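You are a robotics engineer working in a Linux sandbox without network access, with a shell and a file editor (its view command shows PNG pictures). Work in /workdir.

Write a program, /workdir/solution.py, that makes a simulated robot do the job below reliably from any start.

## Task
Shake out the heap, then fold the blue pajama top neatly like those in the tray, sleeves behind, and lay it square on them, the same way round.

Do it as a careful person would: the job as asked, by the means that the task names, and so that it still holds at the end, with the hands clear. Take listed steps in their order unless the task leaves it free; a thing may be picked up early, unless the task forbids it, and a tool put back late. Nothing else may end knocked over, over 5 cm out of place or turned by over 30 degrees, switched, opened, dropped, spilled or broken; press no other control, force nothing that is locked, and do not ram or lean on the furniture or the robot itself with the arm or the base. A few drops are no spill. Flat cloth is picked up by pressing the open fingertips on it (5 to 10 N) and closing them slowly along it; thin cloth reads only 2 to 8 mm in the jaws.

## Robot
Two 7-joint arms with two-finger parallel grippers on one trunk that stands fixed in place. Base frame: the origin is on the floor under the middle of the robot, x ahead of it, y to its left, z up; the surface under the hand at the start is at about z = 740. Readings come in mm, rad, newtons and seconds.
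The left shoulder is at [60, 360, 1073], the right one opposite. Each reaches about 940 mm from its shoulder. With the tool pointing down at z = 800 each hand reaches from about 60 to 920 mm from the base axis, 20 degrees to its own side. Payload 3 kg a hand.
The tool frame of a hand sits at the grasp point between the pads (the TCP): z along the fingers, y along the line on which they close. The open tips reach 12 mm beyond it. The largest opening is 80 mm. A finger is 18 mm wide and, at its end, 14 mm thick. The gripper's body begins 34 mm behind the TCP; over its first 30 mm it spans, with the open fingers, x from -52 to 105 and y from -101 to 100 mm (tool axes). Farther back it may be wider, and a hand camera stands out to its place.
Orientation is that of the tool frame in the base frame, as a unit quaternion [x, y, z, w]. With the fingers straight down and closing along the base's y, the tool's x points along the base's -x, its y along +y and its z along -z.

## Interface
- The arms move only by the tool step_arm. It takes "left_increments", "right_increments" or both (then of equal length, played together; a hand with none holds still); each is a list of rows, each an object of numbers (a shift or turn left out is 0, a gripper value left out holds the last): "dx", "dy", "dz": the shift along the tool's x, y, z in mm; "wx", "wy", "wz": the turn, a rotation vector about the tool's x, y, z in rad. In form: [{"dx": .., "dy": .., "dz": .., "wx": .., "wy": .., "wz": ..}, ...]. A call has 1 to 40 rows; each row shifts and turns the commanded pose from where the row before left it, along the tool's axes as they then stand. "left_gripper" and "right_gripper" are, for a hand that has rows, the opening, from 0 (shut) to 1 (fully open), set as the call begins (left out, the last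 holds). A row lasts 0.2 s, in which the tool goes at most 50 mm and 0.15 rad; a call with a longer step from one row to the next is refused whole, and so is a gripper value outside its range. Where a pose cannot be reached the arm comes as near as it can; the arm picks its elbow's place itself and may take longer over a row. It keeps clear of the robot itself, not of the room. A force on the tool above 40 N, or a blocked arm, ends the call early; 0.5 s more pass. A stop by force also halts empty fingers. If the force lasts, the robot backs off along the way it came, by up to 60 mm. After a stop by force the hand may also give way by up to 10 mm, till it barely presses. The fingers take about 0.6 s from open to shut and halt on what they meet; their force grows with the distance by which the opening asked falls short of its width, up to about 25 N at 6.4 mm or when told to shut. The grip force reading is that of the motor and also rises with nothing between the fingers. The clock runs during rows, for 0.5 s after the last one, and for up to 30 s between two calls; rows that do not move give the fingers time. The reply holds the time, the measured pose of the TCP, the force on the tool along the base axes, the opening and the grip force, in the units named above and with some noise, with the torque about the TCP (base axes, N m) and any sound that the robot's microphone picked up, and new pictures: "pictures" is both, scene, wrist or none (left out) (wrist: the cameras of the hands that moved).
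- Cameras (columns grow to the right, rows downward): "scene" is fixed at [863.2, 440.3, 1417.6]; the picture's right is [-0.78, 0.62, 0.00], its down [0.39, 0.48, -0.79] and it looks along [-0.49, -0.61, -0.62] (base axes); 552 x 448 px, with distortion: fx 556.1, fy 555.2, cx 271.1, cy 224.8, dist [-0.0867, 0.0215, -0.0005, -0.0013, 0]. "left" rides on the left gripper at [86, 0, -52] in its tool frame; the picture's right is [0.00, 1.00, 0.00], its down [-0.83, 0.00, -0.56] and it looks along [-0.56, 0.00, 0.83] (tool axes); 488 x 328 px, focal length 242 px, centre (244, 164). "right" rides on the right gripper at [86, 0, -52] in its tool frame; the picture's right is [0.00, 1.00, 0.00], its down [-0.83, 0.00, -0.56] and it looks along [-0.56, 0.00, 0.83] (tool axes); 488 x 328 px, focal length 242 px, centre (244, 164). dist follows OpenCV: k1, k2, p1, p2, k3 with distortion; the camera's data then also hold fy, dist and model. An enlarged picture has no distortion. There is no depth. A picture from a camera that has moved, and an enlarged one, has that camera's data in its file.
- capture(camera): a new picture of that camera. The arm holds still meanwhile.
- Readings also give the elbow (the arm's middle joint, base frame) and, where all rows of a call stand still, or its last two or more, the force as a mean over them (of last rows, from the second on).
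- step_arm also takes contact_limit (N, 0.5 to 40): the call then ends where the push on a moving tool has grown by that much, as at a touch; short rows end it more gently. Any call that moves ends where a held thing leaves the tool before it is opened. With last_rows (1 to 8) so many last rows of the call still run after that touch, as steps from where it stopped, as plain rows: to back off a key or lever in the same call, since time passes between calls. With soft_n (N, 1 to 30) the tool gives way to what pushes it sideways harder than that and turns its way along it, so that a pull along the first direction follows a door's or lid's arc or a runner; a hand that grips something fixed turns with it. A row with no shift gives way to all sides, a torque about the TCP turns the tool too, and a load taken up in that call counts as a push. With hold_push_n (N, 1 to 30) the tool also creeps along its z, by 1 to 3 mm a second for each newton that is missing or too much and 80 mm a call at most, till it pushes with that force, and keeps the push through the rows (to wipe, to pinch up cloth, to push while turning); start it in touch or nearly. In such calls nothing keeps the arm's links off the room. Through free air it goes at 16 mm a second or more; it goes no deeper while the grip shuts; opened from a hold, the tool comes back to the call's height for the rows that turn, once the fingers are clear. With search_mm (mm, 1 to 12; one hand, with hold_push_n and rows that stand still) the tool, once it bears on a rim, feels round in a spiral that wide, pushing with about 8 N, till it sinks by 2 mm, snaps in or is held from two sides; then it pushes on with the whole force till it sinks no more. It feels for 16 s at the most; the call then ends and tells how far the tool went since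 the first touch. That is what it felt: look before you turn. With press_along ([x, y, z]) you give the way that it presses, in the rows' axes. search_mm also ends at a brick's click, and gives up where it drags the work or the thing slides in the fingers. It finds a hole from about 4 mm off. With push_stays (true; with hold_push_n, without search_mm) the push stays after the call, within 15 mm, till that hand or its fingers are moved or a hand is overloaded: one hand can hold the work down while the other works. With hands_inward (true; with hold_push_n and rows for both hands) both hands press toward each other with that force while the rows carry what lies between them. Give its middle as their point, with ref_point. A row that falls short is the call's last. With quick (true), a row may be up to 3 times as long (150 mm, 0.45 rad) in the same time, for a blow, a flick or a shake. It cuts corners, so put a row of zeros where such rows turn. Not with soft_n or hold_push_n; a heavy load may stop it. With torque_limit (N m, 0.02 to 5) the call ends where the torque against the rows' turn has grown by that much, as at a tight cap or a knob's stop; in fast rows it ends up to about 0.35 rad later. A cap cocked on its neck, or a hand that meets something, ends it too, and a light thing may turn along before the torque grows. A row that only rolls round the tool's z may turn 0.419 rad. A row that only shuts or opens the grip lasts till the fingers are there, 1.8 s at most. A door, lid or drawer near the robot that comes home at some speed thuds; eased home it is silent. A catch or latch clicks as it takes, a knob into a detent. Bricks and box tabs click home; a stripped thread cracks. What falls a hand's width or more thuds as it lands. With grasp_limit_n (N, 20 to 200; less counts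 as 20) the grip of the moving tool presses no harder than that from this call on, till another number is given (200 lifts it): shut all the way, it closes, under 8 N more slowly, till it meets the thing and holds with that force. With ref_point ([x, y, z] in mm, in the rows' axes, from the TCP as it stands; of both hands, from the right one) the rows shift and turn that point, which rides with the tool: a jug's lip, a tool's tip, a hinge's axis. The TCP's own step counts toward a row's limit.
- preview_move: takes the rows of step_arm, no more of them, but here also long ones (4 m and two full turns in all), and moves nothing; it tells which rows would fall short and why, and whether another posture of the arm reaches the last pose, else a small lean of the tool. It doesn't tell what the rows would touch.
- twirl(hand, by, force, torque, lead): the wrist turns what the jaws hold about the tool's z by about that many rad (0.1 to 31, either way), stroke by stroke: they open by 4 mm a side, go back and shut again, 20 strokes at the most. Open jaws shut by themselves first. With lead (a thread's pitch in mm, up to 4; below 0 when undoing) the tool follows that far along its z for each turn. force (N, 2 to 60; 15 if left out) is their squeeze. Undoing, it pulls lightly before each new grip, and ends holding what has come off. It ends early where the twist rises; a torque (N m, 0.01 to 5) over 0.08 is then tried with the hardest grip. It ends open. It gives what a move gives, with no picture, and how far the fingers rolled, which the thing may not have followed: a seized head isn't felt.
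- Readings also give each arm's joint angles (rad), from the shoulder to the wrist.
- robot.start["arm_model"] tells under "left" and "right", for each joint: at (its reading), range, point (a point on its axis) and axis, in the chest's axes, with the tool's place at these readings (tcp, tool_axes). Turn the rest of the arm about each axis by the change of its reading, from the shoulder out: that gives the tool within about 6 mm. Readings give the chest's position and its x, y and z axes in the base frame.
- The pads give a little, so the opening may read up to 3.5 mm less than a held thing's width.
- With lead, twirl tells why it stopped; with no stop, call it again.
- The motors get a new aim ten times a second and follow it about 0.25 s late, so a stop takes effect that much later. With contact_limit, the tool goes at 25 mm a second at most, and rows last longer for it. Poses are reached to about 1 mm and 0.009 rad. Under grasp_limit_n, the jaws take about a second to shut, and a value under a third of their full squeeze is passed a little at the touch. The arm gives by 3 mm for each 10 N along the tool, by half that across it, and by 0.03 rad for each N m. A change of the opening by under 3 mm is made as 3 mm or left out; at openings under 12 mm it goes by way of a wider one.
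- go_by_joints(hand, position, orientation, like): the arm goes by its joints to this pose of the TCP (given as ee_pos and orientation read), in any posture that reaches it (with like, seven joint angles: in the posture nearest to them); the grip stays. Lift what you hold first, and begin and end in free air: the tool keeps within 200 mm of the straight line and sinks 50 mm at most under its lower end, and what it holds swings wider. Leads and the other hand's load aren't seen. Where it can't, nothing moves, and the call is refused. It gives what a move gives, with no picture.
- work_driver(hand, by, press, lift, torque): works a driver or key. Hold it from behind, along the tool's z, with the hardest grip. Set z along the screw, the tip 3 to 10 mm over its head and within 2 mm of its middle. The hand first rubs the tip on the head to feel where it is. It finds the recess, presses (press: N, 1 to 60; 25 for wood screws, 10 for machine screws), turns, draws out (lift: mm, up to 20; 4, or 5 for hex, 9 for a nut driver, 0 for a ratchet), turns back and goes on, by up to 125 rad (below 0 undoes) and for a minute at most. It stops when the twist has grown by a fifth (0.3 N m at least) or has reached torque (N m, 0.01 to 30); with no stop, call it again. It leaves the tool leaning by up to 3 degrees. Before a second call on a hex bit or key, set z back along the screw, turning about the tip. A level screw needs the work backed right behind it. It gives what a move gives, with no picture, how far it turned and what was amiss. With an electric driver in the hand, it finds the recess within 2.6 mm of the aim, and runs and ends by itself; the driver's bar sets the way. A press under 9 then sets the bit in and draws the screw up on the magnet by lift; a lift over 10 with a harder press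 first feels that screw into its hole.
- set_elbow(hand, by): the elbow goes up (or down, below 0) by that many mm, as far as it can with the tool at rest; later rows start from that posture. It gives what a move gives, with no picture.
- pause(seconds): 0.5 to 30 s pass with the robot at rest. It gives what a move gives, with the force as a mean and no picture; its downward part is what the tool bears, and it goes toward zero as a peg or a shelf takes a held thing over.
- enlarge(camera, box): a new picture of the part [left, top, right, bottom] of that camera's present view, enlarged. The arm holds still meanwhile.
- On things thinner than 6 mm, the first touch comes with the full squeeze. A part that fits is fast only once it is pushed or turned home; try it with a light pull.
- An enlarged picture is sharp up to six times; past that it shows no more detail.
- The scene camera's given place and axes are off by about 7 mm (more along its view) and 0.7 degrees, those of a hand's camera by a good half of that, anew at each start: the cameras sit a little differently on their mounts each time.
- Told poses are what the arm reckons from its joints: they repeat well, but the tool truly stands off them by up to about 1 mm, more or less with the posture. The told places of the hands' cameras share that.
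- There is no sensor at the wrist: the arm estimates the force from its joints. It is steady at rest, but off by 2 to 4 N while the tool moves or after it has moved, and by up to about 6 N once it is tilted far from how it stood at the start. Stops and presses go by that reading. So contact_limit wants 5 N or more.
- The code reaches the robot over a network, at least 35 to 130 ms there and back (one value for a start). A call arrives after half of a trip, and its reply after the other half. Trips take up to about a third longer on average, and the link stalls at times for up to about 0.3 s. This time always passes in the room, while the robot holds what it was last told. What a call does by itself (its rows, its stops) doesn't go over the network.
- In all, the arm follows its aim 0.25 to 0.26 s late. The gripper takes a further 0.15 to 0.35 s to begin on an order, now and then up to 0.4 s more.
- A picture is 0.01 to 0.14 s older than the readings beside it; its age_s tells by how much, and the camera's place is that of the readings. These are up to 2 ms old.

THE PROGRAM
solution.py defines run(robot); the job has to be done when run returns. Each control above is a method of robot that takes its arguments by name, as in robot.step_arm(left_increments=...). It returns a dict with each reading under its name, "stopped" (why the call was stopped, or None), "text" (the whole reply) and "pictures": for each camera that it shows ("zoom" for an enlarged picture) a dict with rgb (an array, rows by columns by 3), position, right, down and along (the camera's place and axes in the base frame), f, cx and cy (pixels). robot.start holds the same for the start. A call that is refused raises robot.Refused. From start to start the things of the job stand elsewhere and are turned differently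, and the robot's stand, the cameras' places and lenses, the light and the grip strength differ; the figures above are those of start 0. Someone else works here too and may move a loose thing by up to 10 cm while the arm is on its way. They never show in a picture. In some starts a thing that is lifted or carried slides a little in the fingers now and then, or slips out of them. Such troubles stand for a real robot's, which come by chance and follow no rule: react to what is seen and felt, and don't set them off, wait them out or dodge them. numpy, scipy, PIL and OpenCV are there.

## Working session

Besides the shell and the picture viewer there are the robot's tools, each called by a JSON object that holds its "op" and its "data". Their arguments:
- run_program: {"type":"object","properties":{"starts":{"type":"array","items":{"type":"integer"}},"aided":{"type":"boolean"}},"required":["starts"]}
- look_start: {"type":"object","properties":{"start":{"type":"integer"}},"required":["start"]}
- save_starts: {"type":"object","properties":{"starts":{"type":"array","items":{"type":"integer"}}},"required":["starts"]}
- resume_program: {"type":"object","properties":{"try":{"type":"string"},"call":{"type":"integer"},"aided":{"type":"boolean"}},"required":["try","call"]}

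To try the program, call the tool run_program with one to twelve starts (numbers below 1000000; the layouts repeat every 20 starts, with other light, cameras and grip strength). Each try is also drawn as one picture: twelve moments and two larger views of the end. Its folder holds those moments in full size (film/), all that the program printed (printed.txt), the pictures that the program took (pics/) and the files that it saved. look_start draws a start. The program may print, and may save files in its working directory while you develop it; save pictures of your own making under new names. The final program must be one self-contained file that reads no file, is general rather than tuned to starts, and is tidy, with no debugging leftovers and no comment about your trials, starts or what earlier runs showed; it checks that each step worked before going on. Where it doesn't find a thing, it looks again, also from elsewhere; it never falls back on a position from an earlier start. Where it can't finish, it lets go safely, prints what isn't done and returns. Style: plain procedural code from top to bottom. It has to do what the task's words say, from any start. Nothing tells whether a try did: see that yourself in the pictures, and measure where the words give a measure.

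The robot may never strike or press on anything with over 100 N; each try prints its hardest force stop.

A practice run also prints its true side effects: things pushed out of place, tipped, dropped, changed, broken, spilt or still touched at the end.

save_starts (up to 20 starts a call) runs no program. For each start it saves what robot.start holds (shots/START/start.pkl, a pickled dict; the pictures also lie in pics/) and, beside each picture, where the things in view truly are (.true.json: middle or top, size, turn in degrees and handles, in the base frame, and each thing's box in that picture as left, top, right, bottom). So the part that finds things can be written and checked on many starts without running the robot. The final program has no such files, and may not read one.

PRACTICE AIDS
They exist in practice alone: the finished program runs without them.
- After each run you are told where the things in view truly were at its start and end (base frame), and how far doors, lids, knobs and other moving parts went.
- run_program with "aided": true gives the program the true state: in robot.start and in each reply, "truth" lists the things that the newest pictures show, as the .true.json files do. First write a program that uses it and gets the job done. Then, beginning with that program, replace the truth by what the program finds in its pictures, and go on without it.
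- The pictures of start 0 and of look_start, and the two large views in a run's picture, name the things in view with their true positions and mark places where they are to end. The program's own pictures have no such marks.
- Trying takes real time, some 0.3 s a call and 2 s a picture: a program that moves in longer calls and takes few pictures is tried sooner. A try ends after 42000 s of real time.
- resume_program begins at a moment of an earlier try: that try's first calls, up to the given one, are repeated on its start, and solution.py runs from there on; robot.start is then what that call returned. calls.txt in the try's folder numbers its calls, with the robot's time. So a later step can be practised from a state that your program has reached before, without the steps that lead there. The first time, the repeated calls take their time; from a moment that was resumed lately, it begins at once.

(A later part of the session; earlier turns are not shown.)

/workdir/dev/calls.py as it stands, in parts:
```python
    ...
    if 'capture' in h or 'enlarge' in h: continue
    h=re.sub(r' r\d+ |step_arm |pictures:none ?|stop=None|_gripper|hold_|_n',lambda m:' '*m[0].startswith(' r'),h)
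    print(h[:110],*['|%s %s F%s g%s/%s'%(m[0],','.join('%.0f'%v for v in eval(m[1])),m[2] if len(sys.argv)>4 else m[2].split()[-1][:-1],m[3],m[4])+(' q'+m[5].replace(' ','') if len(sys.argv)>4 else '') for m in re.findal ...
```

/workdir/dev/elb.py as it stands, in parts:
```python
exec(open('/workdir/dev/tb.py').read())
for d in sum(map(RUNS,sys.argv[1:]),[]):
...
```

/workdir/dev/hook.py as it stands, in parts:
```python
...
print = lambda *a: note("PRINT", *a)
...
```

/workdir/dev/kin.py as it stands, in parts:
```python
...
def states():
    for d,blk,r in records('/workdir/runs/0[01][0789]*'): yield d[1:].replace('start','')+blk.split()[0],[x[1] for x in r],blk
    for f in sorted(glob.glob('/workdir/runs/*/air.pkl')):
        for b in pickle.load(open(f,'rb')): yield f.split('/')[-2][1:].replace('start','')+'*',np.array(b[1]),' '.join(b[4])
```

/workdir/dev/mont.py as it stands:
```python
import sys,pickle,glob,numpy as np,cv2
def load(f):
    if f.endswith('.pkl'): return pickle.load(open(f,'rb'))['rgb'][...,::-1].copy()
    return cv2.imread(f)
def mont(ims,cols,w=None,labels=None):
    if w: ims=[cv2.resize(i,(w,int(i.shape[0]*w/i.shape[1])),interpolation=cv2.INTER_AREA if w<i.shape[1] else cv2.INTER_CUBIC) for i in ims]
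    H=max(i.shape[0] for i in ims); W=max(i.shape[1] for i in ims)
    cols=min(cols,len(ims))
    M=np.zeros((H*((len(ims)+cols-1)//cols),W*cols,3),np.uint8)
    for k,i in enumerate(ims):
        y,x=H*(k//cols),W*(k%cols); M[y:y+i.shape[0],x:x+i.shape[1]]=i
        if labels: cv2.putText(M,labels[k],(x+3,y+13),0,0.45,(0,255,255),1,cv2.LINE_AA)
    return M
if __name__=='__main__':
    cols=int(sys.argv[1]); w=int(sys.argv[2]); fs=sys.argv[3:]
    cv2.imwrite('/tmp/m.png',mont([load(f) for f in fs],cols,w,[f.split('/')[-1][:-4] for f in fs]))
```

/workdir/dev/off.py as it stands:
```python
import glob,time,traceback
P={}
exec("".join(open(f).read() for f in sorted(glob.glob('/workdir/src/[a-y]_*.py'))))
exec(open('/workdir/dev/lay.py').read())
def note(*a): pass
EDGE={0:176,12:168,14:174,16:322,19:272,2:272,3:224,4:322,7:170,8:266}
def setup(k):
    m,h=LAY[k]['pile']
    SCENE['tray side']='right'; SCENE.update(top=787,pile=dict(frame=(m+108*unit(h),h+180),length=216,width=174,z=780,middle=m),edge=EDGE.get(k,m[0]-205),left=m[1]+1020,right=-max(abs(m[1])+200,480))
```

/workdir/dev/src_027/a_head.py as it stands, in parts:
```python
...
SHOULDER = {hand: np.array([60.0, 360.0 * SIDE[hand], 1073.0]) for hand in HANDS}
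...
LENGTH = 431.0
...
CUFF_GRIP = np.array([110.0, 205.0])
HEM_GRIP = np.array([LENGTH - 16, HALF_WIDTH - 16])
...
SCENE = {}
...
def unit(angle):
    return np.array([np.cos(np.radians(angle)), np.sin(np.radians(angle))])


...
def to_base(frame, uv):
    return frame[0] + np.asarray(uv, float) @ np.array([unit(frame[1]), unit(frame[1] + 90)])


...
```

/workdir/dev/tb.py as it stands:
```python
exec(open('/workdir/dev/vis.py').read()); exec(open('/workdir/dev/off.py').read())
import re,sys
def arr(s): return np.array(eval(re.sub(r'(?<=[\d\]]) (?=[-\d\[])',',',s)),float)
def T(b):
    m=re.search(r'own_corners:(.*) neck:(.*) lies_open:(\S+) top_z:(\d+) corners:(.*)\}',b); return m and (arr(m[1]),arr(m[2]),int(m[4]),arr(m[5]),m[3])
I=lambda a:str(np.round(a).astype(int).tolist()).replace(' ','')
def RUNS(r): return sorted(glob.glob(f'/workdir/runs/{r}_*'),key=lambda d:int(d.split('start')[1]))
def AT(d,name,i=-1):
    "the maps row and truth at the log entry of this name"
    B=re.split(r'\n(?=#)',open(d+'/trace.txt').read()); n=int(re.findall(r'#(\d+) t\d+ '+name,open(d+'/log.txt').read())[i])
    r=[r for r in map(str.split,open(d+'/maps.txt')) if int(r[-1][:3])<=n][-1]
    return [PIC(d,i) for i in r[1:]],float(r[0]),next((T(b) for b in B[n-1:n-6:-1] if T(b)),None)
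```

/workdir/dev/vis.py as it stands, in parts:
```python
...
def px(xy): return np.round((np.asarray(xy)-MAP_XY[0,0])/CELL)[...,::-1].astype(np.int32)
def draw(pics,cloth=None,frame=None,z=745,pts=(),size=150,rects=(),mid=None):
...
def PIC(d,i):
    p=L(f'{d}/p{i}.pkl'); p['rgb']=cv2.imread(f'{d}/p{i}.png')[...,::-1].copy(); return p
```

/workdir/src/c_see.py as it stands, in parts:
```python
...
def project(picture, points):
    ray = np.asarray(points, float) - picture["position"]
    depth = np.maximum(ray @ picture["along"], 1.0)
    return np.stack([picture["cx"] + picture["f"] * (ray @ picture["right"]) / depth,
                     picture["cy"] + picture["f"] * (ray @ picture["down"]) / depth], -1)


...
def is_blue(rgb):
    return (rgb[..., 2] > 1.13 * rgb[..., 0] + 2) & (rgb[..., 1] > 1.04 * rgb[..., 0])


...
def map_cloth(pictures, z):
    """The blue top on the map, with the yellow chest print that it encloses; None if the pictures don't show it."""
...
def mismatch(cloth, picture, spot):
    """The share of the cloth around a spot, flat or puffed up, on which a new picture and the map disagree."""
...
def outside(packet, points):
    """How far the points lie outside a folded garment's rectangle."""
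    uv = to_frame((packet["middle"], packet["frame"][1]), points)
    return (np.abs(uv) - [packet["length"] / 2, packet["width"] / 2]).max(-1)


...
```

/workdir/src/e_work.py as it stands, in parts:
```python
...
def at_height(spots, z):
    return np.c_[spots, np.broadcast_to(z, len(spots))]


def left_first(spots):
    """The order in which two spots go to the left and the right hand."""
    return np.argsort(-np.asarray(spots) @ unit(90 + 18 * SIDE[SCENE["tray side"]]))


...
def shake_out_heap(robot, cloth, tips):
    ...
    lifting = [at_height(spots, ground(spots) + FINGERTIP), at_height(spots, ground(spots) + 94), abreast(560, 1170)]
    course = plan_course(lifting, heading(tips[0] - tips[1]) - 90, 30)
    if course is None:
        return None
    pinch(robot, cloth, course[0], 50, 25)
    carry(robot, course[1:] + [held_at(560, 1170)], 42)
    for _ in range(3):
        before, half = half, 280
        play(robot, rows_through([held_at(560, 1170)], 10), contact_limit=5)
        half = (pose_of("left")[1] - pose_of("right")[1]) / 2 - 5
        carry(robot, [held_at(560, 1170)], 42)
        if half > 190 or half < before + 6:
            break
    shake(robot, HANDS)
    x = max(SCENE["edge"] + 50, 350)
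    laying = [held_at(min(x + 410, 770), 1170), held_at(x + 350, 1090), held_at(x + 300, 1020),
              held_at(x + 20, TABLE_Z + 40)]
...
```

```bash
cd /workdir && cat > dev/stops.py <<'E'
exec(open('/workdir/dev/tb.py').read())
for d in sum(map(RUNS,sys.argv[1:]),[]):
    try: t=open(d+'/trace.txt').read()
    except FileNotFoundError: continue
    B=re.split(r'\n(?=#)',t)
    for i,b in enumerate(B):
        h=b.split('\n')[0]
        if 'stop=None' not in h and 'contact_limit' not in h:
            s='l' if 'left hand' in h else 'r'
            g=lambda b:(re.search(r'^\s+%s (.*?) q'%s,b,re.M) or [0,''])[1]
            print(d[14:].replace('_start','/'),re.sub(r' t\S+ r\S+ step_arm','',h)[:125].replace('stopped in ','').replace('the force on the tool passed its limit',''),'|',g(B[i-1]),'->',g(b))
E
python3 dev/stops.py 031
```

```text
031/301 #180 1 {hold_push_n:6 left_gripper:0 right_gripper:0} stop=row 1 (right hand): the force on the tool passed its li | [339.4, -45.7, 752.5] F[-1.50 -1.40 7] gap 49.6 0.1 -> [338.8, -45.1, 752.6] F[-2.00 -0.10 0.20] gap 9.6 1.2
031/301 #639 1 {hold_push_n:6 left_gripper:0 right_gripper:0} stop=row 1 (right hand): the force on the tool passed its li | [339.5, -36.2, 752.8] F[-1.00 -1.40 6] gap 49.9 0.0 -> [338.7, -35.2, 752.7] F[-1.20 -1.40 0.80] gap 4.9 7.1
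031/301 #904 3 {hold_push_n:7} stop=row 3 (left hand):  at 52 N (the readings are fr | [342.8, 243.6, 755.6] F[-1.30 -2.40 15] gap 31.9 0.0 -> [343.1, 243.3, 756.1] F[0.20 -2.60 -1.30] gap 32.2 0.2
031/301 #938 4 {} stop=row 4 (right hand):  at 100 N (the readings are from after th |  -> [493.8, -70.3, 768.9] F[-0.70 -1.10 0.10] gap 44.1 0.1
031/301 #953 4 {} stop=row 4 (right hand):  at 60 N (the readings are from after the |  -> [493.1, -70.3, 769.1] F[-0.80 0.90 -0.80] gap 44.1 0.1
031/301 #970 4 {} stop=row 4 (right hand):  at 104 N (the readings are from after th |  -> [495.9, -70.8, 768.9] F[-0.90 -0.70 -0.30] gap 44.1 0.0
031/301 #989 4 {} stop=row 4 (right hand):  at 96 N (the readings are from after the |  -> [493.3, -70.6, 769.2] F[-1.00 -1.00 0.70] gap 44.1 0.1
031/304 #516 1 {hold_push_n:7 left_gripper:0 right_gripper:0} stop=row 1 (right hand): the force on the tool passed its li | [362.9, -147.8, 752.6] F[-1.50 -1.90 7] gap 50.0 0.0 -> [362.6, -147.0, 752.8] F[0.50 -1.30 0.50] gap 4.2 10.6
031/304 #801 1 {hold_push_n:9 left_gripper:0 right_gripper:0} stop=row 1 (right hand): the force on the tool passed its li | [366.5, -144.9, 752.8] F[0 -2.30 9] gap 49.5 0.0 -> [366.2, -144.5, 753.6] F[0.30 -0.10 0.20] gap 45.5 0.2
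031/304 #809 1 {hold_push_n:10 left_gripper:0 right_gripper:0} stop=row 1 (right hand): the force on the tool passed its l | [367.4, -140.2, 753.1] F[-0.50 0.60 11] gap 62.0 0.3 -> [368.7, -141.6, 753.0] F[5 -7 10] gap 32.0 0.1
031/304 #817 1 {hold_push_n:10 left_gripper:0 right_gripper:0} stop=row 1 (right hand): the force on the tool passed its l | [369.2, -136.2, 752.9] F[-1.50 -1.10 9] gap 69.5 0.0 -> [368.8, -136.1, 753.1] F[-1.10 0.20 -0.10] gap 43.8 0.0
031/307 #238 1 {hold_push_n:9 left_gripper:0 right_gripper:0} stop=row 1 (right hand): the force on the tool passed its li | [338.0, -188.0, 754.0] F[-1.20 -0.30 10] gap 49.8 0.1 -> [337.7, -188.2, 754.3] F[-0.70 -1.20 -0.60] gap 20.6 0.1
031/307 #275 1 {hold_push_n:9 left_gripper:0 right_gripper:0} stop=row 1 (left hand): the force on the tool passed its lim | [450.0, 283.2, 753.6] F[-8 1.50 29] gap 50.0 0.2 -> [450.1, 282.9, 754.5] F[1.90 1.30 2.20] gap 40.0 0.1
031/307 #285 1 {hold_push_n:9 left_gripper:0} stop=row 1 (left hand):  at 44 N (the  | [449.2, 279.5, 752.1] F[-0.90 1.20 10] gap 62.6 0.1 -> [451.6, 278.1, 752.1] F[1.40 1.70 1.60] gap 34.2 0.2
031/307 #293 3 {hold_push_n:10} stop=row 2 (left hand):  at 50 N (the readings are f | [447.7, 273.6, 754.0] F[-0.80 1.70 5] gap 70.0 0.2 -> [448.1, 273.5, 755.0] F[0.90 1.80 0.90] gap 70.0 0.0
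031/307 #299 3 {hold_push_n:10} stop=row 1 (left hand):  at 47 N (the readings are f | [447.9, 273.3, 753.8] F[0.40 1.90 5] gap 70.2 0.1 -> [448.1, 273.6, 753.6] F[0 0.60 4] gap 70.0 0.1
031/317 #235 1 {hold_push_n:8 left_gripper:0 right_gripper:0} stop=row 1 (right hand): the force on the tool passed its li | [361.4, 104.5, 752.4] F[-0.50 -0.40 9] gap 49.6 0.2 -> [362.4, 104.7, 752.5] F[2.20 1.20 2.80] gap 6.2 12.2
031/317 #592 5 {} stop=row 5 (left hand):  at 66 N (the readings are from after the  |  -> [353.0, 246.9, 762.0] F[0.40 1.30 6] gap 32.2 0.2
031/319 #556 4 {} stop=row 4 (right hand):  at 82 N (the readings are from after the |  -> [594.9, -35.2, 768.6] F[-0.90 -0.70 6] gap 44.0 0.1
031/319 #569 4 {} stop=row 4 (right hand):  at 85 N (the readings are from after the |  -> [594.6, -36.6, 768.7] F[-0.40 -1.10 5] gap 44.0 0.9
031/319 #582 4 {} stop=row 4 (right hand):  at 40 N (the readings are from after the |  -> [592.9, -36.2, 769.1] F[0.50 1.50 1.30] gap 44.0 0.1
031/319 #597 4 {} stop=row 4 (right hand):  at 105 N (the readings are from after th |  -> [593.6, -34.6, 768.6] F[-1.30 0.70 6] gap 43.7 0.1
031/328 #569 1 {left_gripper:0 right_gripper:0} stop=row 1 (left hand): the arm was blocked (forearm on something outside) | [533.1, 359.2, 1163.9] F[-2.50 -0.40 -0.40] gap 3.0 36.0 -> [523.3, 372.3, 1161.5] F[-1.90 0.90 0.60] gap 3.0 36.0
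031/328 #573 5 {left_gripper:0} stop=row 3 (left hand): the arm was blocked (forearm on something outside); the commanded  | [523.6, 371.5, 1160.7] F[-1.60 1.30 0.30] gap 3.0 36.2 -> [523.6, 367.3, 1156.2] F[-1.90 0.20 0.20] gap 3.0 36.1
031/328 #575 3 {} stop=row 3 (left hand): the arm was blocked; the commanded pose is now the measured one | [524.1, 366.8, 1155.9] F[-1.50 -0.30 -0.10] gap 50.0 0.1 -> [524.4, 367.1, 1209.1] F[-1.40 -1.10 0.20] gap 50.0 0.0
031/328 #638 5 {left_gripper:1.00 right_gripper:1.00} stop=row 5 (left hand): the arm was blocked (forearm on something ou |  -> [568.6, 360.1, 1169.7] F[-1.10 0.10 0.50] gap 79.9 0.0
031/328 #755 3 {hold_push_n:7} stop=row 3 (right hand):  at 40 N (the readings are f | [341.5, -199.8, 756.6] F[-1.70 0.80 -0.80] gap 50.0 0.1 -> [341.4, -200.4, 754.0] F[-0.60 0.50 0.10] gap 50.2 0.7
031/328 #790 3 {hold_push_n:6} stop=row 3 (right hand):  at 40 N (the readings are f | [336.0, -189.9, 757.0] F[1.20 -0.90 -1.40] gap 49.4 0.0 -> [335.0, -190.6, 753.9] F[0.20 -1.10 0.10] gap 49.4 0.0
031/328 #793 1 {hold_push_n:6 left_gripper:0 right_gripper:0} stop=row 1 (right hand): the force on the tool passed its li | [335.0, -190.6, 753.8] F[-0.10 -2.70 8] gap 49.4 0.1 -> [333.9, -190.4, 753.9] F[0.20 1.10 -0.80] gap 4.3 36.0
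031/328 #1075 1 {hold_push_n:6 left_gripper:0 right_gripper:0} stop=row 1 (left hand): the force on the tool passed its li | [362.1, 24.5, 752.0] F[-2.70 0.30 7] gap 49.7 0.4 -> [362.8, 23.7, 752.0] F[-2.00 -0.20 -0.80] gap 4.1 35.7
031/328 #1173 2 {left_gripper:1.00 right_gripper:1.00} stop=row 2 (left hand):  at 5 | [546.8, 352.8, 1170.6] F[0 0.60 -0.30] gap 79.9 0.1 -> [565.7, 417.0, 1169.0] F[-1.70 -3 -2.20] gap 79.9 0.0
031/328 #1175 1 {} stop=row 1 (left hand):  at 49 N (the readings are from after the | [565.6, 417.1, 1169.0] F[-2.50 -3 -1.30] gap 50.0 0.0 -> [566.1, 419.6, 1165.9] F[-3 -2.50 -0.10] gap 50.0 0.0
```

```bash
cd /workdir && cat dev/states.py; cat dev/vis.py; grep -n 'state\|spread\|half\|strip\|MISHAP\|plan' runs/031_start319/log.txt | sed -n '14,60p' | cut -c1-210
```

```text
# states.py rundir [n0 n1]: every 'state' map of a dev run, with the fitted cut
exec(open('/workdir/dev/tb.py').read()); ims=[];labs=[]
for d in sys.argv[1:]:
    log=open(d+'/log.txt').read()
    for i,n in enumerate(re.findall(r'#(\d+) t\d+ state',log)):
        r=[r for r in map(str.split,open(d+'/maps.txt')) if int(r[-1][:3])<=int(n)][-1]
        p=[PIC(d,j) for j in r[1:]]; c=map_cloth(p,float(r[0])); f=fit_cut(c)
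        ims.append(draw(p,c,f,size=190)); labs.append(d.split('start')[1]+' #'+n)
cv2.imwrite('/tmp/m.png',mont(ims,5,300,labs))
import sys,pickle,glob,time; sys.path.insert(0,'/workdir/dev')
from mont import mont
for f in sorted(glob.glob('/workdir/src/[a-y]_*.py')): exec(open(f).read())
def L(f): return pickle.load(open(f,'rb'))
def px(xy): return np.round((np.asarray(xy)-MAP_XY[0,0])/CELL)[...,::-1].astype(np.int32)
def draw(pics,cloth=None,frame=None,z=745,pts=(),size=150,rects=(),mid=None):
    M=np.zeros((*MAP_XY.shape[:2],3),np.uint8)
    for p in pics[::-1]:
        rgb,seen=top_view(p,z); M[seen]=np.clip(rgb[seen][:,::-1]*1.2,0,255)
    if cloth is not None and frame is not None and 0: cv2.polylines(M,[px(cloth['border'])],True,(255,255,255),1)
    if frame is not None:
        for part in OUTLINE.values():
            for s in (1,-1): cv2.polylines(M,[px(to_base(frame,np.array(part)*[1,s]))],False,(0,0,255),1)
    for r in rects:
        cv2.polylines(M,[px(to_base(r['frame'],np.array([[0,-.5],[0,.5],[1,.5],[1,-.5]])*[r['length'],r['width']]))],True,(0,255,0),1)
    for p in pts: cv2.circle(M,tuple(map(int,px(p[:2]))),3,(0,255,255),1)
    c=px(mid if mid is not None else (cloth['border'].min(0)+cloth['border'].max(0))/2); M=np.pad(M,((size,size),(size,size),(0,0)))
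    return M[c[1]:c[1]+2*size,c[0]:c[0]+2*size]
def note(*a): print(*a)
def PIC(d,i):
    p=L(f'{d}/p{i}.pkl'); p['rgb']=cv2.imread(f'{d}/p{i}.png')[...,::-1].copy(); return p
19:#204 t282 state [[120 -38] -8] 31812 0 0.54 0.45 0 2 0 1
20:#230 t315 state [[430 61] 52] 51700 0 0 0 0.92 1 0 0
21:#252 t352 state [[578 174] 121] 47096 4 0 0 0.48 0 0 0
22:#252 t352 plan 0 [0 0] [[712 367 754 -149 -0.00 -0.00] [334 154 754 31 -0.00 -0.00]]
23:#281 t392 state [[543 306] -145] 91020 0 0 0.32 1.00 0 1 0
24:#281 t392 plan 0.68 [0 3] [[332 428 753 -127 -10 -13] [569 61 754 123 0.00 -0.00]]
25:#309 t435 state [[196 211] -1.55] 102056 0 0.92 0.97 0 0 2 0
26:#309 t435 plan 0.19 [5 21] [[606 331 754 -25 7 -3] [582 59 754 148 -11 7]]
27:#309 t435 spread [[420 412] -57] [[408 130] [387 -140]]
28:#334 t471 state [[410 405] -56] 136596 2616 0.96 0.93 1.00 0 2 1
29:#334 t471 plan 2.99 [0 4] [[603 431 754 -49 -2.86 3] [742 127 753 47 12 13]]
30:#334 t471 spread [[540 400] -84] [[85 174] [415 123]]
31:#353 t505 state [[536 370] -89] 132668 0 0.88 0.50 1.00 0 2 2
32:#353 t505 plan 0.63 [0 28] [[688 -32 753 53 -16 -21] [459 -44 754 63 -0.13 -0.28]]
33:#353 t505 spread [[420 412] -57] [[410 139] [412 -85]]
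34:#375 t550 state [[447 436] -60] 133664 0 0.90 0.76 1.00 0 2 3
35:#375 t550 plan 1.24 [0 2] [[338 279 754 -197 -12 4] [577 21 754 120 0.00 -0.00]]
36:#392 t574 half [[450 432] -61] 86
37:#392 t574 plan 7 [0 4] [[688 384 754 -61 1.34 -2.40] [763 135 753 61 10 17]]
38:#397 t581 MISHAP the left hand fell short of its goal
39:#409 t593 strip {frame:[[499 463] -66] middle:[589 261] length:441 width:241 excess:38 fill:0.98}
40:#409 t593 half [[457 432] -62] 88
41:#409 t593 plan 7 [0 4] [[688 384 754 -62 0.90 -1.70] [763 134 753 62 10 17]]
42:#413 t598 MISHAP the left hand fell short of its goal
43:#424 t610 strip {frame:[[499 464] -66] middle:[589 262] length:441 width:241 excess:38 fill:0.98}
44:#424 t610 half [[456 432] -62] 87
45:#424 t610 plan 7 [0 4] [[688 385 754 -62 2.03 -4] [764 135 753 61 10 17]]
46:#428 t616 MISHAP the left hand fell short of its goal
47:#439 t628 strip {frame:[[498 463] -66] middle:[589 261] length:441 width:241 excess:38 fill:0.97}
48:#439 t628 half [[456 432] -62] 88
49:#439 t628 plan 7 [0 4] [[688 385 754 -62 2.03 -4] [765 135 753 62 10 17]]
50:#443 t634 MISHAP the left hand fell short of its goal
51:#454 t645 strip {frame:[[498 463] -66] middle:[589 262] length:440 width:240 excess:39 fill:0.98}
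52:#454 t645 half [[457 433] -62] 86
53:#454 t645 plan 7 [0 4] [[688 384 754 -62 0.82 -1.56] [763 134 753 62 10 17]]
54:#458 t650 MISHAP the left hand fell short of its goal
55:#469 t662 strip {frame:[[499 464] -66] middle:[589 262] length:442 width:241 excess:38 fill:0.97}
56:#469 t662 half [[456 432] -62] 87
57:#469 t662 MISHAP the top did not fold neatly
58:#495 t684 state [[445 431] -60] 102420 0 0.77 0.47 0.82 2 0 1
59:#495 t684 plan 5 [0 4] [[620 444 754 -61 2.40 -4] [757 134 753 42 14 13]]
60:#495 t684 spread [[612 412] -84] [[76 159] [412 127]]
61:#518 t720 state [[607 406] -83] 141492 0 1.00 1.00 1.00 2 0 2
62:#518 t720 plan 0.93 [0 3] [[400 264 754 -83 -0.08 0.05] [516 -25 754 97 0.26 -2.21]]
63:#536 t746 half [[604 406] -84] 96
64:#536 t746 plan 2.80 [0 4] [[780 335 754 -84 -0.00 -0.00] [789 9 753 78 4 16]]
65:#552 t770 strip {frame:[[605 405] -83] middle:[631 185] length:444 width:169 excess:3 fill:0.97}
```

```bash
cd /workdir && cat dev/tr.py; show(){ python3 - "$@" <<'E'
import re,sys
d,a,b=sys.argv[1],int(sys.argv[2]),int(sys.argv[3])
B=re.split(r'\n(?=#)',open(f'/workdir/runs/{d}/trace.txt').read())
for x in B[a-1:b]:
    print('\n'.join(re.sub(r' F\[.*?\] gap| t\d+\.\d r\d+','',l)[:170] for l in x.split('\n') if not l.startswith('    T') and 'so far' not in l))
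E
}; show 031_start319 393 398; show 031_start316 454 460;  grep 'spread\|state\|plan\|strip' runs/031_start316/log.txt | awk -F'[# ]' '$2>400 && $2<470' | cut -c1-180
```

```text
import sys
k,op,hand,every=sys.argv[1:5]; sys.argv=sys.argv[:2]
src=open('/workdir/dev/reh.py').read(); _a,_b=src.split('for k in map(int')
exec(_a); _l=Sim.log; N=[0]
def log(s,**m):
    _l(s,**m)
    if S.get('t')==op:
        N[0]+=1
        if N[0]%int(every)==0 or not m: NOW.update(s.out()); print('' if m else 'EL',np.round(pose_of(hand)).astype(int).tolist(),np.round(s.Q[hand],1).tolist(),round(kin.swivel(hand,s.Q[hand])),round(margins(s.Q)['clear']))
Sim.log=log; exec('for k in map(int'+_b)
#393 step_arm 10 {left_gripper:0.40 right_gripper:0.40} stop=None
    l [685.6, 388.3, 874.1] 31.6 0.1 q[0.5, 0.6, -0.6, 1.9, 0.5, 0.8, -1.4] el[283 293 1302]
    r [750.8, 115.3, 869.5] 31.6 0.0 q[0.6, 1.1, -0.1, 1.0, 0.3, 0.8, -0.7] el[319 -178 1154]
#394 set_elbow 0 {hand:left by:200} stop=None
    l [685.2, 388.4, 874.8] 31.6 0.0 q[0.4, 0.5, -0.4, 1.9, 0.4, 0.7, -1.4] el[282 312 1308]
    r [750.6, 115.0, 869.3] 31.6 0.1 q[0.6, 1.1, -0.1, 1.0, 0.3, 0.8, -0.7] el[318 -178 1154]
    ! left hand out of reach, approached as far as the arm can: row 1
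#395 t-1.0 r3777 capture 0 {camera:left} stop=None
#396 t-1.0 r3777 capture 0 {camera:right} stop=None
#397 step_arm 5 {} stop=None
    l [688.2, 384.1, 782.5] 31.6 0.2 q[0.3, 0.7, -0.3, 1.9, 0.5, 0.6, -1.4] el[322 309 1261]
    r [761.5, 132.6, 790.5] 31.6 0.1 q[0.6, 1.5, -0.0, 0.5, 0.2, 0.9, -0.6] el[328 -180 1025]
    ! right hand out of reach, approached as far as the arm can: row 4 (row 4: the arm is stretched; short by 9.0 mm and 0.0 rad)
#398 step_arm 1 {left_gripper:0.62 right_gripper:0.62} stop=None
    l [688.0, 383.3, 782.8] 49.6 0.1 q[0.3, 0.7, -0.3, 1.9, 0.5, 0.6, -1.4] el[322 308 1261]
    r [761.5, 132.8, 790.6] 49.6 0.0 q[0.6, 1.5, -0.0, 0.5, 0.2, 0.9, -0.6] el[328 -180 1025]
#454 t-1.0 r5054 capture 0 {camera:right} stop=None
#455 t-1.0 r5054 enlarge 0 {camera:left box:[183 46 335 255]} stop=None
#456 t-1.0 r5054 enlarge 0 {camera:right box:[130 36 295 250]} stop=None
#457 step_arm 12 {left_gripper:0.55 right_gripper:0.55} stop=None
    l [758.1, -68.2, 871.7] 43.9 0.1 q[0.4, 1.3, 0.2, 0.4, 0.1, 1.3, -1.6] el[349 209 1064]
    r [606.8, -166.8, 870.2] 43.9 0.2 q[0.3, 0.3, 0.0, 2.3, 0.4, 0.2, -0.7] el[233 -298 1343]
    ! left hand out of reach, approached as far as the arm can: row 12 (row 12: the arm is stretched; short by 5.0 mm and 0.0 rad)
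#458 t-1.0 r5057 capture 0 {camera:left} stop=None
#459 t-1.0 r5058 capture 0 {camera:right} stop=None
#460 step_arm 4 {} stop=None
    l [754.8, -75.3, 843.2] 43.9 0.1 q[0.4, 1.4, 0.2, 0.4, 0.1, 1.3, -1.6] el[346 205 1044]
    r [616.6, -157.7, 813.8] 43.9 0.1 q[0.3, 0.5, 0.1, 2.2, 0.4, 0.1, -0.7] el[273 -286 1310]
    ! left hand out of reach, approached as far as the arm can: row 2 (row 2: the arm is stretched; short by 30.0 mm and 0.0 rad)
#408 t607 state [[546 306] -84] 114836 0 0.77 0.50 0.86 2 0 1
#408 t607 plan 1.03 [10 4] [[711 247 754 -84 0.00 0.00] [731 -76 754 65 4 8]]
#408 t607 spread [[516 280] -69] [[77 157] [398 142]]
#428 t642 state [[518 274] -67] 132288 0 0.88 0.67 1.00 2 0 2
#428 t642 plan 0.09 [0 3] [[360 79 754 -67 -0.60 1.36] [581 -154 754 113 0.00 -0.00]]
#442 t664 plan 2.87 [0 4] [[685 264 754 -66 -0.00 -0.00] [806 -50 753 86 1.42 17]]
#456 t689 strip {frame:[[525 278] -68] middle:[608 74] length:441 width:178 excess:3 fill:0.96}
#456 t689 plan 9 [0 0] [[754 -91 753 -120 -6 -17] [623 -154 753 38 14 11]]
#469 t703 strip {frame:[[526 278] -68] middle:[608 74] length:441 width:179 excess:4 fill:0.95}
#469 t703 plan 7 [0 0] [[746 -77 754 -128 -3 -9] [623 -154 753 41 13 11]]
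```

```bash
cd /workdir && cat dev/cl.py; cat dev/imp.py; cat > dev/show.py <<'E'
import re,sys
d,a,b=sys.argv[1],int(sys.argv[2]),int(sys.argv[3]); skip=sys.argv[4] if len(sys.argv)>4 else 'T'
B=re.split(r'\n(?=#)',open(f'/workdir/runs/{d}/trace.txt').read())
for x in B[a-1:b]:
    print('\n'.join(re.sub(r' t\S+ r\d+','',l)[:170] for l in x.split('\n') if not any(l.startswith('    '+c+' ') for c in skip) and 'so far' not in l))
E
cat > dev/ready.py <<'E'
exec(open('/workdir/dev/tb.py').read())
def scene_of(log):
    m=re.search(r'scene \{pile:\{frame:\[(\[.*?\]) (\S+)\] middle:(\[.*?\]) length:(\d+) width:(\d+).* z:(\d+)\} top:(\d+).*edge:(\d+) right:(\S+) left:(\d+)',log)
    return {'pile':dict(frame=(arr(m[1]),float(m[2])),middle=arr(m[3]),length=float(m[4]),width=float(m[5]),z=float(m[6])),'top':float(m[7]),'edge':float(m[8]),'right':float(m[9]),'left':float(m[10]),'tray side':'right'}
def note(*a): pass
if __name__=='__main__' and len(sys.argv)>1:
  for d in sum(map(RUNS,sys.argv[1:]),[]):
    log=open(d+'/log.txt').read(); SCENE.update(scene_of(log)); L_=log.split('\n'); goal=None
    for i,l in enumerate(L_):
        if m:=re.search(r' spread \[(\[.*?\]) (\S+)\] \[\[(\d+)',l): goal=(arr(m[1]),float(m[2]),'hem' if int(m[3])>300 else 'side')
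        if (m:=re.search(r' state \[(\[.*?\]) (\S+)\]',l)) and any(' half ' in x for x in L_[i+1:i+3]):
            f=(arr(m[1]),float(m[2])); hem=outside(SCENE['pile'],to_base(f,[[LENGTH,v] for v in range(-80,81,10)])).min()
            D=lambda h,uv:np.linalg.norm(to_base(f,uv)-SHOULDER[h][:2])
            bad=[x.split('MISHAP')[1][:28] for x in L_[i+1:i+12] if 'MISHAP' in x and 'forced' not in x][:1]
            print(d[14:].replace('_start','/'),goal[2],I(f[0]-goal[0]),int(f[1]-goal[1]),'ang %d tray %d farR %d farL %d hemL %d nearR %d nearL %d edge %d wall %d'%(f[1],hem,D('right',HEM_GRIP),D('left',CUFF_GRIP),D('left',[LENGTH-15,70]),D('right',HEM_GRIP*[1,-1]),D('left',CUFF_GRIP*[1,-1]),to_base(f,CUFF_GRIP*[1,-1])[0]-SCENE['edge'],SCENE['left']-to_base(f,CUFF_GRIP)[1]),*bad)
E
python3 dev/ready.py 023 025 031
```

```text
# cl.py run : replay the measurements of clean runs (after imp.py): pile, packet on the table, each look at the stack
exec(open('/workdir/dev/tb.py').read()); ims=[];labs=[]
show=sys.argv[2].split(',') if len(sys.argv)>2 else []
for d in RUNS(sys.argv[1]):
    k=int(d.split('start')[1]); ids=sorted([f.split('/p')[-1][:-4] for f in glob.glob(d+'/p[0-9]*.pkl')],key=lambda i:(int(i[:-1]),i)); s=''.join(i[-1] for i in ids); o='%d'%k
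    for m in re.finditer(r'zz(rr)lr(zz)lr((?:rr)+)',s):
        pile=map_pile([PIC(d,i) for i in ids[m.start(1):m.end(1)]]); c=map_cloth([PIC(d,i) for i in ids[m.start(2):m.end(2)]],748); pk=measure_packet(c['mask'],-60)
        o+=' pile %.0fx%.0f z%.0f table %.0fx%.0f'%(pile['length'],pile['width'],pile['z'],pk['length'],pk['width'])
        f=(pile['middle'],pile['frame'][1]); size=np.array([pile['length'],pile['width']])
        for j in range(m.start(3),m.end(3),2):
            ps=[PIC(d,i) for i in ids[j:j+2]]; c=map_cloth(ps,pile['z']+15); pk=measure_packet(c['mask'],f[1]); uv=to_frame(f,c['border'])
            o+=' =%.0fx%.0f/%.0f p%.0f%s'%(pk['length'],pk['width'],pk['excess'],to_frame(pk['frame'],MAP_XY[c['print']].mean(0))[1]-PRINT_ASIDE,I(np.r_[-uv.min(0),uv.max(0)]-np.r_[size,size]/2-PILE_RIM))
            if str(k) in show:
                p=ps[0]; XY=to_base(f,np.stack(np.meshgrid(np.arange(-145,155.),np.arange(-125,125.),indexing='ij'),-1)); q=project(p,np.dstack([XY,np.full(XY.shape[:2],800)])).astype(np.float32)
                im=cv2.remap(p['rgb'],q[...,0],q[...,1],cv2.INTER_CUBIC)[...,::-1]; im=np.clip(im*(200/np.median(im[80:220,60:180,0])),0,255).astype(np.uint8).copy(); cv2.rectangle(im,(125-94,145-114),(125+94,145+114),(255,255,255))
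                ims.append(im); labs.append('%d %s'%(k,ids[j]))
    print(o)
if ims: cv2.imwrite('/tmp/m.png',mont(ims,5,None,labs))
# imp.py rundir.. : turn a clean run's pics into the p*.png/pkl + maps.txt of a dev run
import sys,glob,json,pickle,shutil,numpy as np
for d in sys.argv[1:]:
    fs=sorted([f for f in glob.glob(d+'/pics/*.json') if 'true' not in f],key=lambda f:(int(f.split('/')[-1].split('_')[0]),f)); ids=[]
    for f in fs:
        n,c=f.split('/')[-1][:-5].split('_',1); i='%03d%s'%(int(n),'z' if 'zoom' in c else c[0])
        if int(n)==0: continue
        pickle.dump({k:np.array(v) if isinstance(v,list) else v for k,v in json.load(open(f)).items()},open(f'{d}/p{i}.pkl','wb')); shutil.copy(f[:-4]+'png',f'{d}/p{i}.png'); ids.append(i)
    open(d+'/maps.txt','w').write(''.join('744 %s %s\n'%(a,b) for a,b in zip(ids,ids[1:]) if a[-1]==b[-1]=='z'))
    print(d,' '.join(ids[:90]),len(ids))
023/100 side [0,6] 0 ang -48 tray 190 farR 789 farL 528 hemL 732 nearR 515 nearL 396 edge 85 wall 338
023/101 hem [3,8] -1 ang -70 tray 90 farR 818 farL 653 hemL 707 nearR 542 nearL 295 edge 101 wall 311  the cloth slipped out of th
023/102 hem [-2,9] 1 ang -59 tray 122 farR 794 farL 605 hemL 753 nearR 511 nearL 369 edge 32 wall 385
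023/103 hem [1,1] 1 ang -53 tray 212 farR 765 farL 548 hemL 739 nearR 487 nearL 390 edge 47 wall 307
023/107 hem [-6,-6] 1 ang -53 tray 154 farR 756 farL 542 hemL 738 nearR 477 nearL 393 edge 72 wall 316
023/107 side [-1,-4] -1 ang -85 tray 88 farR 651 farL 690 hemL 761 nearR 379 nearL 350 edge 112 wall 441
023/108 hem [-6,5] 0 ang -60 tray 261 farR 777 farL 603 hemL 756 nearR 493 nearL 374 edge 23 wall 207
023/109 hem [-19,-15] 2 ang -52 tray 125 farR 747 farL 530 hemL 733 nearR 470 nearL 397 edge 31 wall 367
023/112 hem [-14,-6] 3 ang -51 tray 184 farR 762 farL 532 hemL 733 nearR 485 nearL 395 edge 65 wall 354
023/114 hem [-5,4] 0 ang -54 tray 237 farR 754 farL 543 hemL 732 nearR 475 nearL 381 edge 67 wall 364
023/117 hem [4,12] 0 ang -69 tray 101 farR 810 farL 654 hemL 726 nearR 531 nearL 315 edge 56 wall 339
023/119 hem [-2,-3] 2 ang -61 tray 86 farR 842 farL 604 hemL 692 nearR 559 nearL 284 edge 32 wall 273
023/128 hem [-2,3] 0 ang -63 tray 266 farR 774 farL 620 hemL 757 nearR 490 nearL 366 edge 29 wall 217
025/202 hem [8,14] -2 ang -65 tray 129 farR 779 farL 627 hemL 748 nearR 495 nearL 348 edge 32 wall 393  injected slip
025/203 hem [2,4] -1 ang -55 tray 205 farR 754 farL 551 hemL 736 nearR 473 nearL 382 edge 39 wall 314  injected slip
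025/204 hem [1,15] 1 ang -74 tray 188 farR 797 farL 699 hemL 762 nearR 519 nearL 351 edge 36 wall 358  the top no longer lies wher
025/205 hem [-24,-17] 5 ang -49 tray 86 farR 773 farL 518 hemL 720 nearR 497 nearL 385 edge 41 wall 281
025/206 hem [-30,-29] 7 ang -44 tray 120 farR 794 farL 506 hemL 725 nearR 525 nearL 408 edge 58 wall 375  injected slip
025/206 hem [-21,-21] 1 ang -53 tray 104 farR 763 farL 536 hemL 723 nearR 483 nearL 373 edge 45 wall 391
025/207 side [13,-23] 5 ang -43 tray 188 farR 808 farL 525 hemL 751 nearR 543 nearL 436 edge 103 wall 296
025/208 hem [8,11] -2 ang -65 tray 270 farR 772 farL 629 hemL 756 nearR 488 nearL 359 edge 32 wall 214
025/210 hem [-12,2] 1 ang -53 tray 161 farR 797 farL 568 hemL 746 nearR 518 nearL 384 edge 28 wall 380
025/213 hem [-9,-11] 2 ang -61 tray 159 farR 781 farL 612 hemL 757 nearR 498 nearL 370 edge 29 wall 305
025/214 hem [4,5] 0 ang -54 tray 238 farR 763 farL 552 hemL 738 nearR 483 nearL 385 edge 72 wall 367  injected slip
025/216 hem [-5,6] 1 ang -77 tray 204 farR 776 farL 704 hemL 760 nearR 501 nearL 349 edge 31 wall 365
025/218 hem [-9,1] 0 ang -51 tray 115 farR 788 farL 532 hemL 715 nearR 508 nearL 362 edge 44 wall 361
031/301 hem [14,8] -2 ang -68 tray 95 farR 832 farL 653 hemL 714 nearR 554 nearL 302 edge 101 wall 303
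031/301 side [19,-37] -6 ang -90 tray 36 farR 716 farL 725 hemL 719 nearR 473 nearL 328 edge 134 wall 445  stopped in row 4 (right han
031/303 hem [-3,2] 0 ang -54 tray 204 farR 755 farL 545 hemL 734 nearR 476 nearL 384 edge 37 wall 318
031/303 side [-19,-6] 3 ang -69 tray 127 farR 673 farL 613 hemL 770 nearR 389 nearL 389 edge 31 wall 423
031/304 hem [-13,7] 1 ang -74 tray 169 farR 781 farL 686 hemL 755 nearR 503 nearL 343 edge 22 wall 350
031/304 side [-17,-4] -1 ang -85 tray 84 farR 689 farL 713 hemL 769 nearR 419 nearL 358 edge 14 wall 463  the top no longer lies wher
031/307 hem [-2,10] 0 ang -54 tray 157 farR 760 farL 545 hemL 731 nearR 480 nearL 378 edge 66 wall 306
031/307 side [-4,-12] -1 ang -85 tray 82 farR 650 farL 686 hemL 756 nearR 379 nearL 345 edge 103 wall 439
031/308 hem [1,4] -1 ang -61 tray 260 farR 775 farL 611 hemL 760 nearR 492 nearL 376 edge 27 wall 212
031/308 side [-2,-14] -1 ang -85 tray 185 farR 644 farL 696 hemL 776 nearR 369 nearL 365 edge 27 wall 361
031/308 hem [-6,-1] 1 ang -59 tray 260 farR 781 farL 603 hemL 762 nearR 499 nearL 383 edge 26 wall 209
031/310 hem [-11,6] 2 ang -55 tray 173 farR 803 farL 581 hemL 745 nearR 521 nearL 372 edge 30 wall 372
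031/310 hem [-2,3] 2 ang -55 tray 171 farR 809 farL 591 hemL 755 nearR 528 nearL 380 edge 39 wall 375
031/310 hem [-9,-1] 1 ang -56 tray 162 farR 794 farL 585 hemL 749 nearR 512 nearL 375 edge 28 wall 383
031/312 hem [-12,1] 1 ang -53 tray 162 farR 743 farL 523 hemL 719 nearR 464 nearL 377 edge 50 wall 357
031/312 hem [8,-1] 0 ang -54 tray 171 farR 753 farL 545 hemL 735 nearR 474 nearL 386 edge 66 wall 363
031/312 side [-8,2] -1 ang -49 tray 191 farR 768 farL 524 hemL 732 nearR 494 nearL 402 edge 69 wall 352
031/315 hem [-10,1] 2 ang -52 tray 147 farR 830 farL 567 hemL 727 nearR 548 nearL 353 edge 30 wall 329
031/315 side [-10,-16] 2 ang -82 tray 87 farR 734 farL 696 hemL 733 nearR 469 nearL 325 edge 68 wall 430
031/316 hem [4,0] 1 ang -77 tray 199 farR 782 farL 714 hemL 771 nearR 506 nearL 360 edge 36 wall 367
031/316 side [2,-6] 2 ang -67 tray 160 farR 811 farL 697 hemL 814 nearR 527 nearL 411 edge 40 wall 381  the left hand fell short of
031/316 side [-18,-4] 1 ang -83 tray 141 farR 703 farL 713 hemL 776 nearR 430 nearL 365 edge 11 wall 454  the top no longer lies wher
031/316 side [4,-23] 5 ang -64 tray 141 farR 828 farL 701 hemL 834 nearR 545 nearL 435 edge 51 wall 386  the left hand fell short of
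031/317 hem [-16,-6] 3 ang -66 tray 89 farR 806 farL 636 hemL 728 nearR 524 nearL 320 edge 45 wall 337
031/317 hem [-13,-7] 1 ang -68 tray 85 farR 793 farL 638 hemL 724 nearR 513 nearL 315 edge 42 wall 346
031/319 hem [-7,3] -2 ang -71 tray 88 farR 812 farL 643 hemL 685 nearR 540 nearL 275 edge 40 wall 296
031/319 hem [27,24] -3 ang -60 tray 113 farR 878 farL 625 hemL 701 nearR 596 nearL 291 edge 50 wall 242  the left hand fell short of
031/319 side [-5,-6] 1 ang -83 tray 60 farR 826 farL 764 hemL 757 nearR 567 nearL 367 edge 142 wall 364  stopped in row 4 (right han
031/319 hem [-17,6] 2 ang -67 tray 95 farR 836 farL 636 hemL 691 nearR 559 nearL 280 edge 43 wall 277
031/328 hem [-2,9] 0 ang -57 tray 279 farR 792 farL 593 hemL 754 nearR 510 nearL 377 edge 27 wall 199
```

```bash
cd /workdir && cat dev/mm.py; cat > dev/mm2.py <<'E'
exec(open('/workdir/dev/tb.py').read()); ims=[];labs=[]
for d in sum(map(RUNS,sys.argv[1:]),[]):
    log=open(d+'/log.txt').read(); seen_=set()
    for n in re.findall(r'#(\d+) t\d+ MISHAP the top no longer',log):
        n=int(n); pl=[m for m in re.finditer(r'#(\d+) t\d+ plan \S+ \[.*?\] (.*)',log) if int(m[1])<n][-1]; poses=arr(pl[2])
        r=[r for r in map(str.split,open(d+'/maps.txt')) if int(r[-1][:-1])<=n][-1]; ps=[PIC(d,j) for j in r[1:]]; c=map_cloth(ps,float(r[0]))
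        h='l' if glob.glob(d+'/p%03dl.pkl'%n) else 'r'; p=PIC(d,'%03d%s'%(n,h)); spot=poses[int(h=='r'),:2]
        print(d[14:],n,h,poses[int(h=='r')],round(mismatch(c,p,spot),2))
        key=tuple(spot//30)
        if key in seen_: continue
        seen_.add(key)
        im=p['rgb'][...,::-1].copy(); q=project(p,at_height(c['border'],c['z'])); cv2.polylines(im,[q.astype(np.int32)],True,(255,255,255)); cv2.polylines(im,[project(p,at_height(spot+60*unit(np.arange(0,360,10)).T,745)).astype(np.int32)],True,(0,0,255))
        b=is_blue(cv2.GaussianBlur(p['rgb'],(0,0),.7).astype(float)); im[b&~ndimage.binary_erosion(b)]=(0,255,0)
        ims.append(im); labs.append(d[-3:]+' %d'%n)
cv2.imwrite('/tmp/m.png',mont(ims[:6],3,None,labs))
E
python3 dev/mm2.py 025 031
```

```text
exec(open('/workdir/dev/tb.py').read())
from multiprocessing import Pool
def mm(cloth,picture,spot,dz,shift=(0,0)):
    q=dict(picture); q['position']=picture['position']+np.r_[shift,0]
    rgb, seen = top_view(q, cloth["z"]+dz)
    seen &= np.linalg.norm(MAP_XY - spot, axis=-1) < 60
    blue = is_blue(rgb) | cloth["print"]
    return area((blue ^ cloth["mask"]) & seen) / max(area((blue | cloth["mask"]) & seen), 1)
def one(d):
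    B=re.split(r'\n(?=#)',open(d+'/trace.txt').read()); M=[r for r in map(str.split,open(d+'/maps.txt'))]; out=[]
    for i,b in enumerate(B):
        if ' capture ' not in b.split('\n')[0]: continue
        h=re.search(r'camera:(\w)',b)[1]
        j=max(j for j in range(i) if re.search(r'^\s+l \[',B[j],re.M))
        pos=np.array(eval(re.search(r'^\s+%s (\[.*?\]) F'%h,B[j],re.M)[1]))
        if pos[2]>930: continue
        r=[r for r in M if int(r[-1][:3])<=i]
        if not r: continue
        r=r[-1]; c=map_cloth([PIC(d,x) for x in r[1:]],float(r[0])); q=PIC(d,'%03d%s'%(i+1,h))
        zt=np.array(q['along'])*0.83-0.56*np.array(q['down']); spot=(pos+70*zt)[:2]
        rng=np.random.default_rng(i); a=rng.uniform(0,360)
        out.append((d[-3:],i+1,float(r[0]),mm(c,q,spot,0),min(mm(c,q,spot,z) for z in (0,12)),*[min(mm(c,q,spot,z,s*unit(a)) for z in (0,12)) for s in (25,40,70)]))
    return out
R=sum(Pool(6).map(one,RUNS('025')+RUNS('023')),[])
A=np.array([r[3:] for r in R]); print(len(R)); print(np.round(np.percentile(A,[5,25,50,75,90,99,100],axis=0),2))
for r in sorted(R,key=lambda r:-r[4])[:12]: print(r[:3],np.round(r[3:],2))
025_start204 123 l [ 673.  147.  753. -164.  -18.   -5.] 0.29
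031_start304 605 l [ 619. -159.  753. -157.  -17.   -8.] 0.43
031_start304 643 l [ 620.   46.  753. -169.  -19.   -4.] 0.47
031_start304 662 l [ 620.   46.  753. -168.  -19.   -4.] 0.46
031_start304 681 l [ 619.   46.  753. -168.  -19.   -4.] 0.45
031_start316 799 l [ 624.     45.    753.   -179.    -21.     -0.78] 0.42
031_start316 818 l [ 6.24e+02  4.50e+01  7.53e+02 -1.79e+02 -2.10e+01 -7.50e-01] 0.4
031_start316 838 l [ 6.24e+02  4.50e+01  7.53e+02 -1.80e+02 -2.10e+01 -3.80e-01] 0.43
```

View /tmp/m.png

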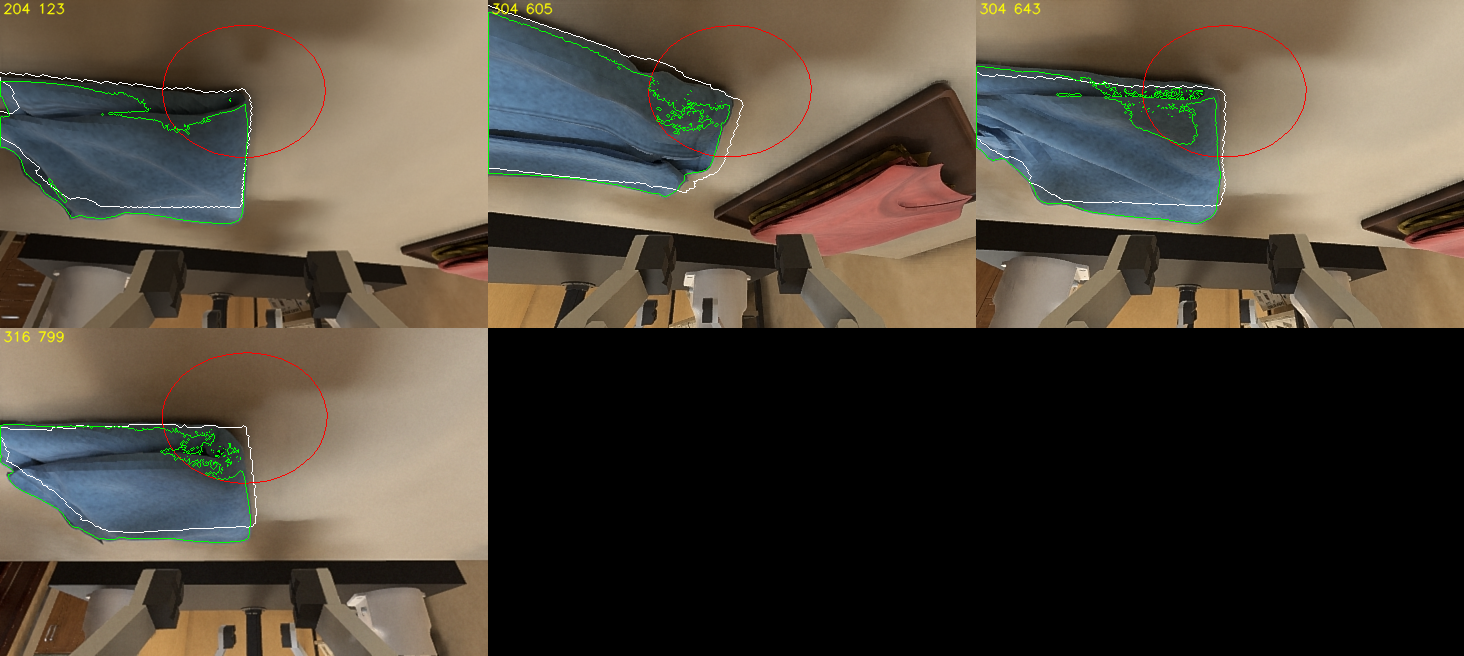

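```bash
cd /workdir && cat > dev/states.py <<'E'
# states.py RUN start:n0:n1 ... : every 'state' map of a dev run, with true corners (red hem, green cuffs, yellow neck) and the next pinch spots (white)
exec(open('/workdir/dev/tb.py').read()); ims=[];labs=[]
for a in sys.argv[2:]:
    k,n0,n1=map(int,a.split(':')); d=f'/workdir/runs/{sys.argv[1]}_start{k}'
    log=open(d+'/log.txt').read(); B=re.split(r'\n(?=#)',open(d+'/trace.txt').read())
    for n in map(int,re.findall(r'#(\d+) t\d+ state',log)):
        if not n0<=n<=n1: continue
        r=[r for r in map(str.split,open(d+'/maps.txt')) if int(r[-1][:-1])<=n][-1]
        p=[PIC(d,j) for j in r[1:]]; c=map_cloth(p,float(r[0])); mid=(c['border'].min(0)+c['border'].max(0))/2; im=draw(p,c,None,size=160).copy()
        at=lambda q:tuple(map(int,px(np.array(q[:2]))-px(mid)+160))
        t=next((T(b) for b in B[n-1:n-6:-1] if T(b)),None)
        if t:
            for q,col in zip([*t[0],t[1]],[(0,0,255)]*2+[(0,255,0)]*2+[(0,255,255)]): cv2.circle(im,at(q),5,col,-1)
        b=next((b for b in B[n:n+25] if re.search(r'hold_push_n:\S+ \w+_gripper:0',b)),None)
        if b:
            for h in ('left','right'):
                if h+'_gripper' in b.split('\n')[0]: cv2.circle(im,at(eval(re.search(r'^\s+%s (\[.*?\]) F'%h[0],b,re.M)[1])),10,(255,255,255),2)
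        ims.append(im); labs.append('%d #%d'%(k,n))
cv2.imwrite('/tmp/m.png',mont(ims,8,200,labs))
E
python3 dev/states.py 031 304:140:560 317:620:900
```

```text
(no output)
```

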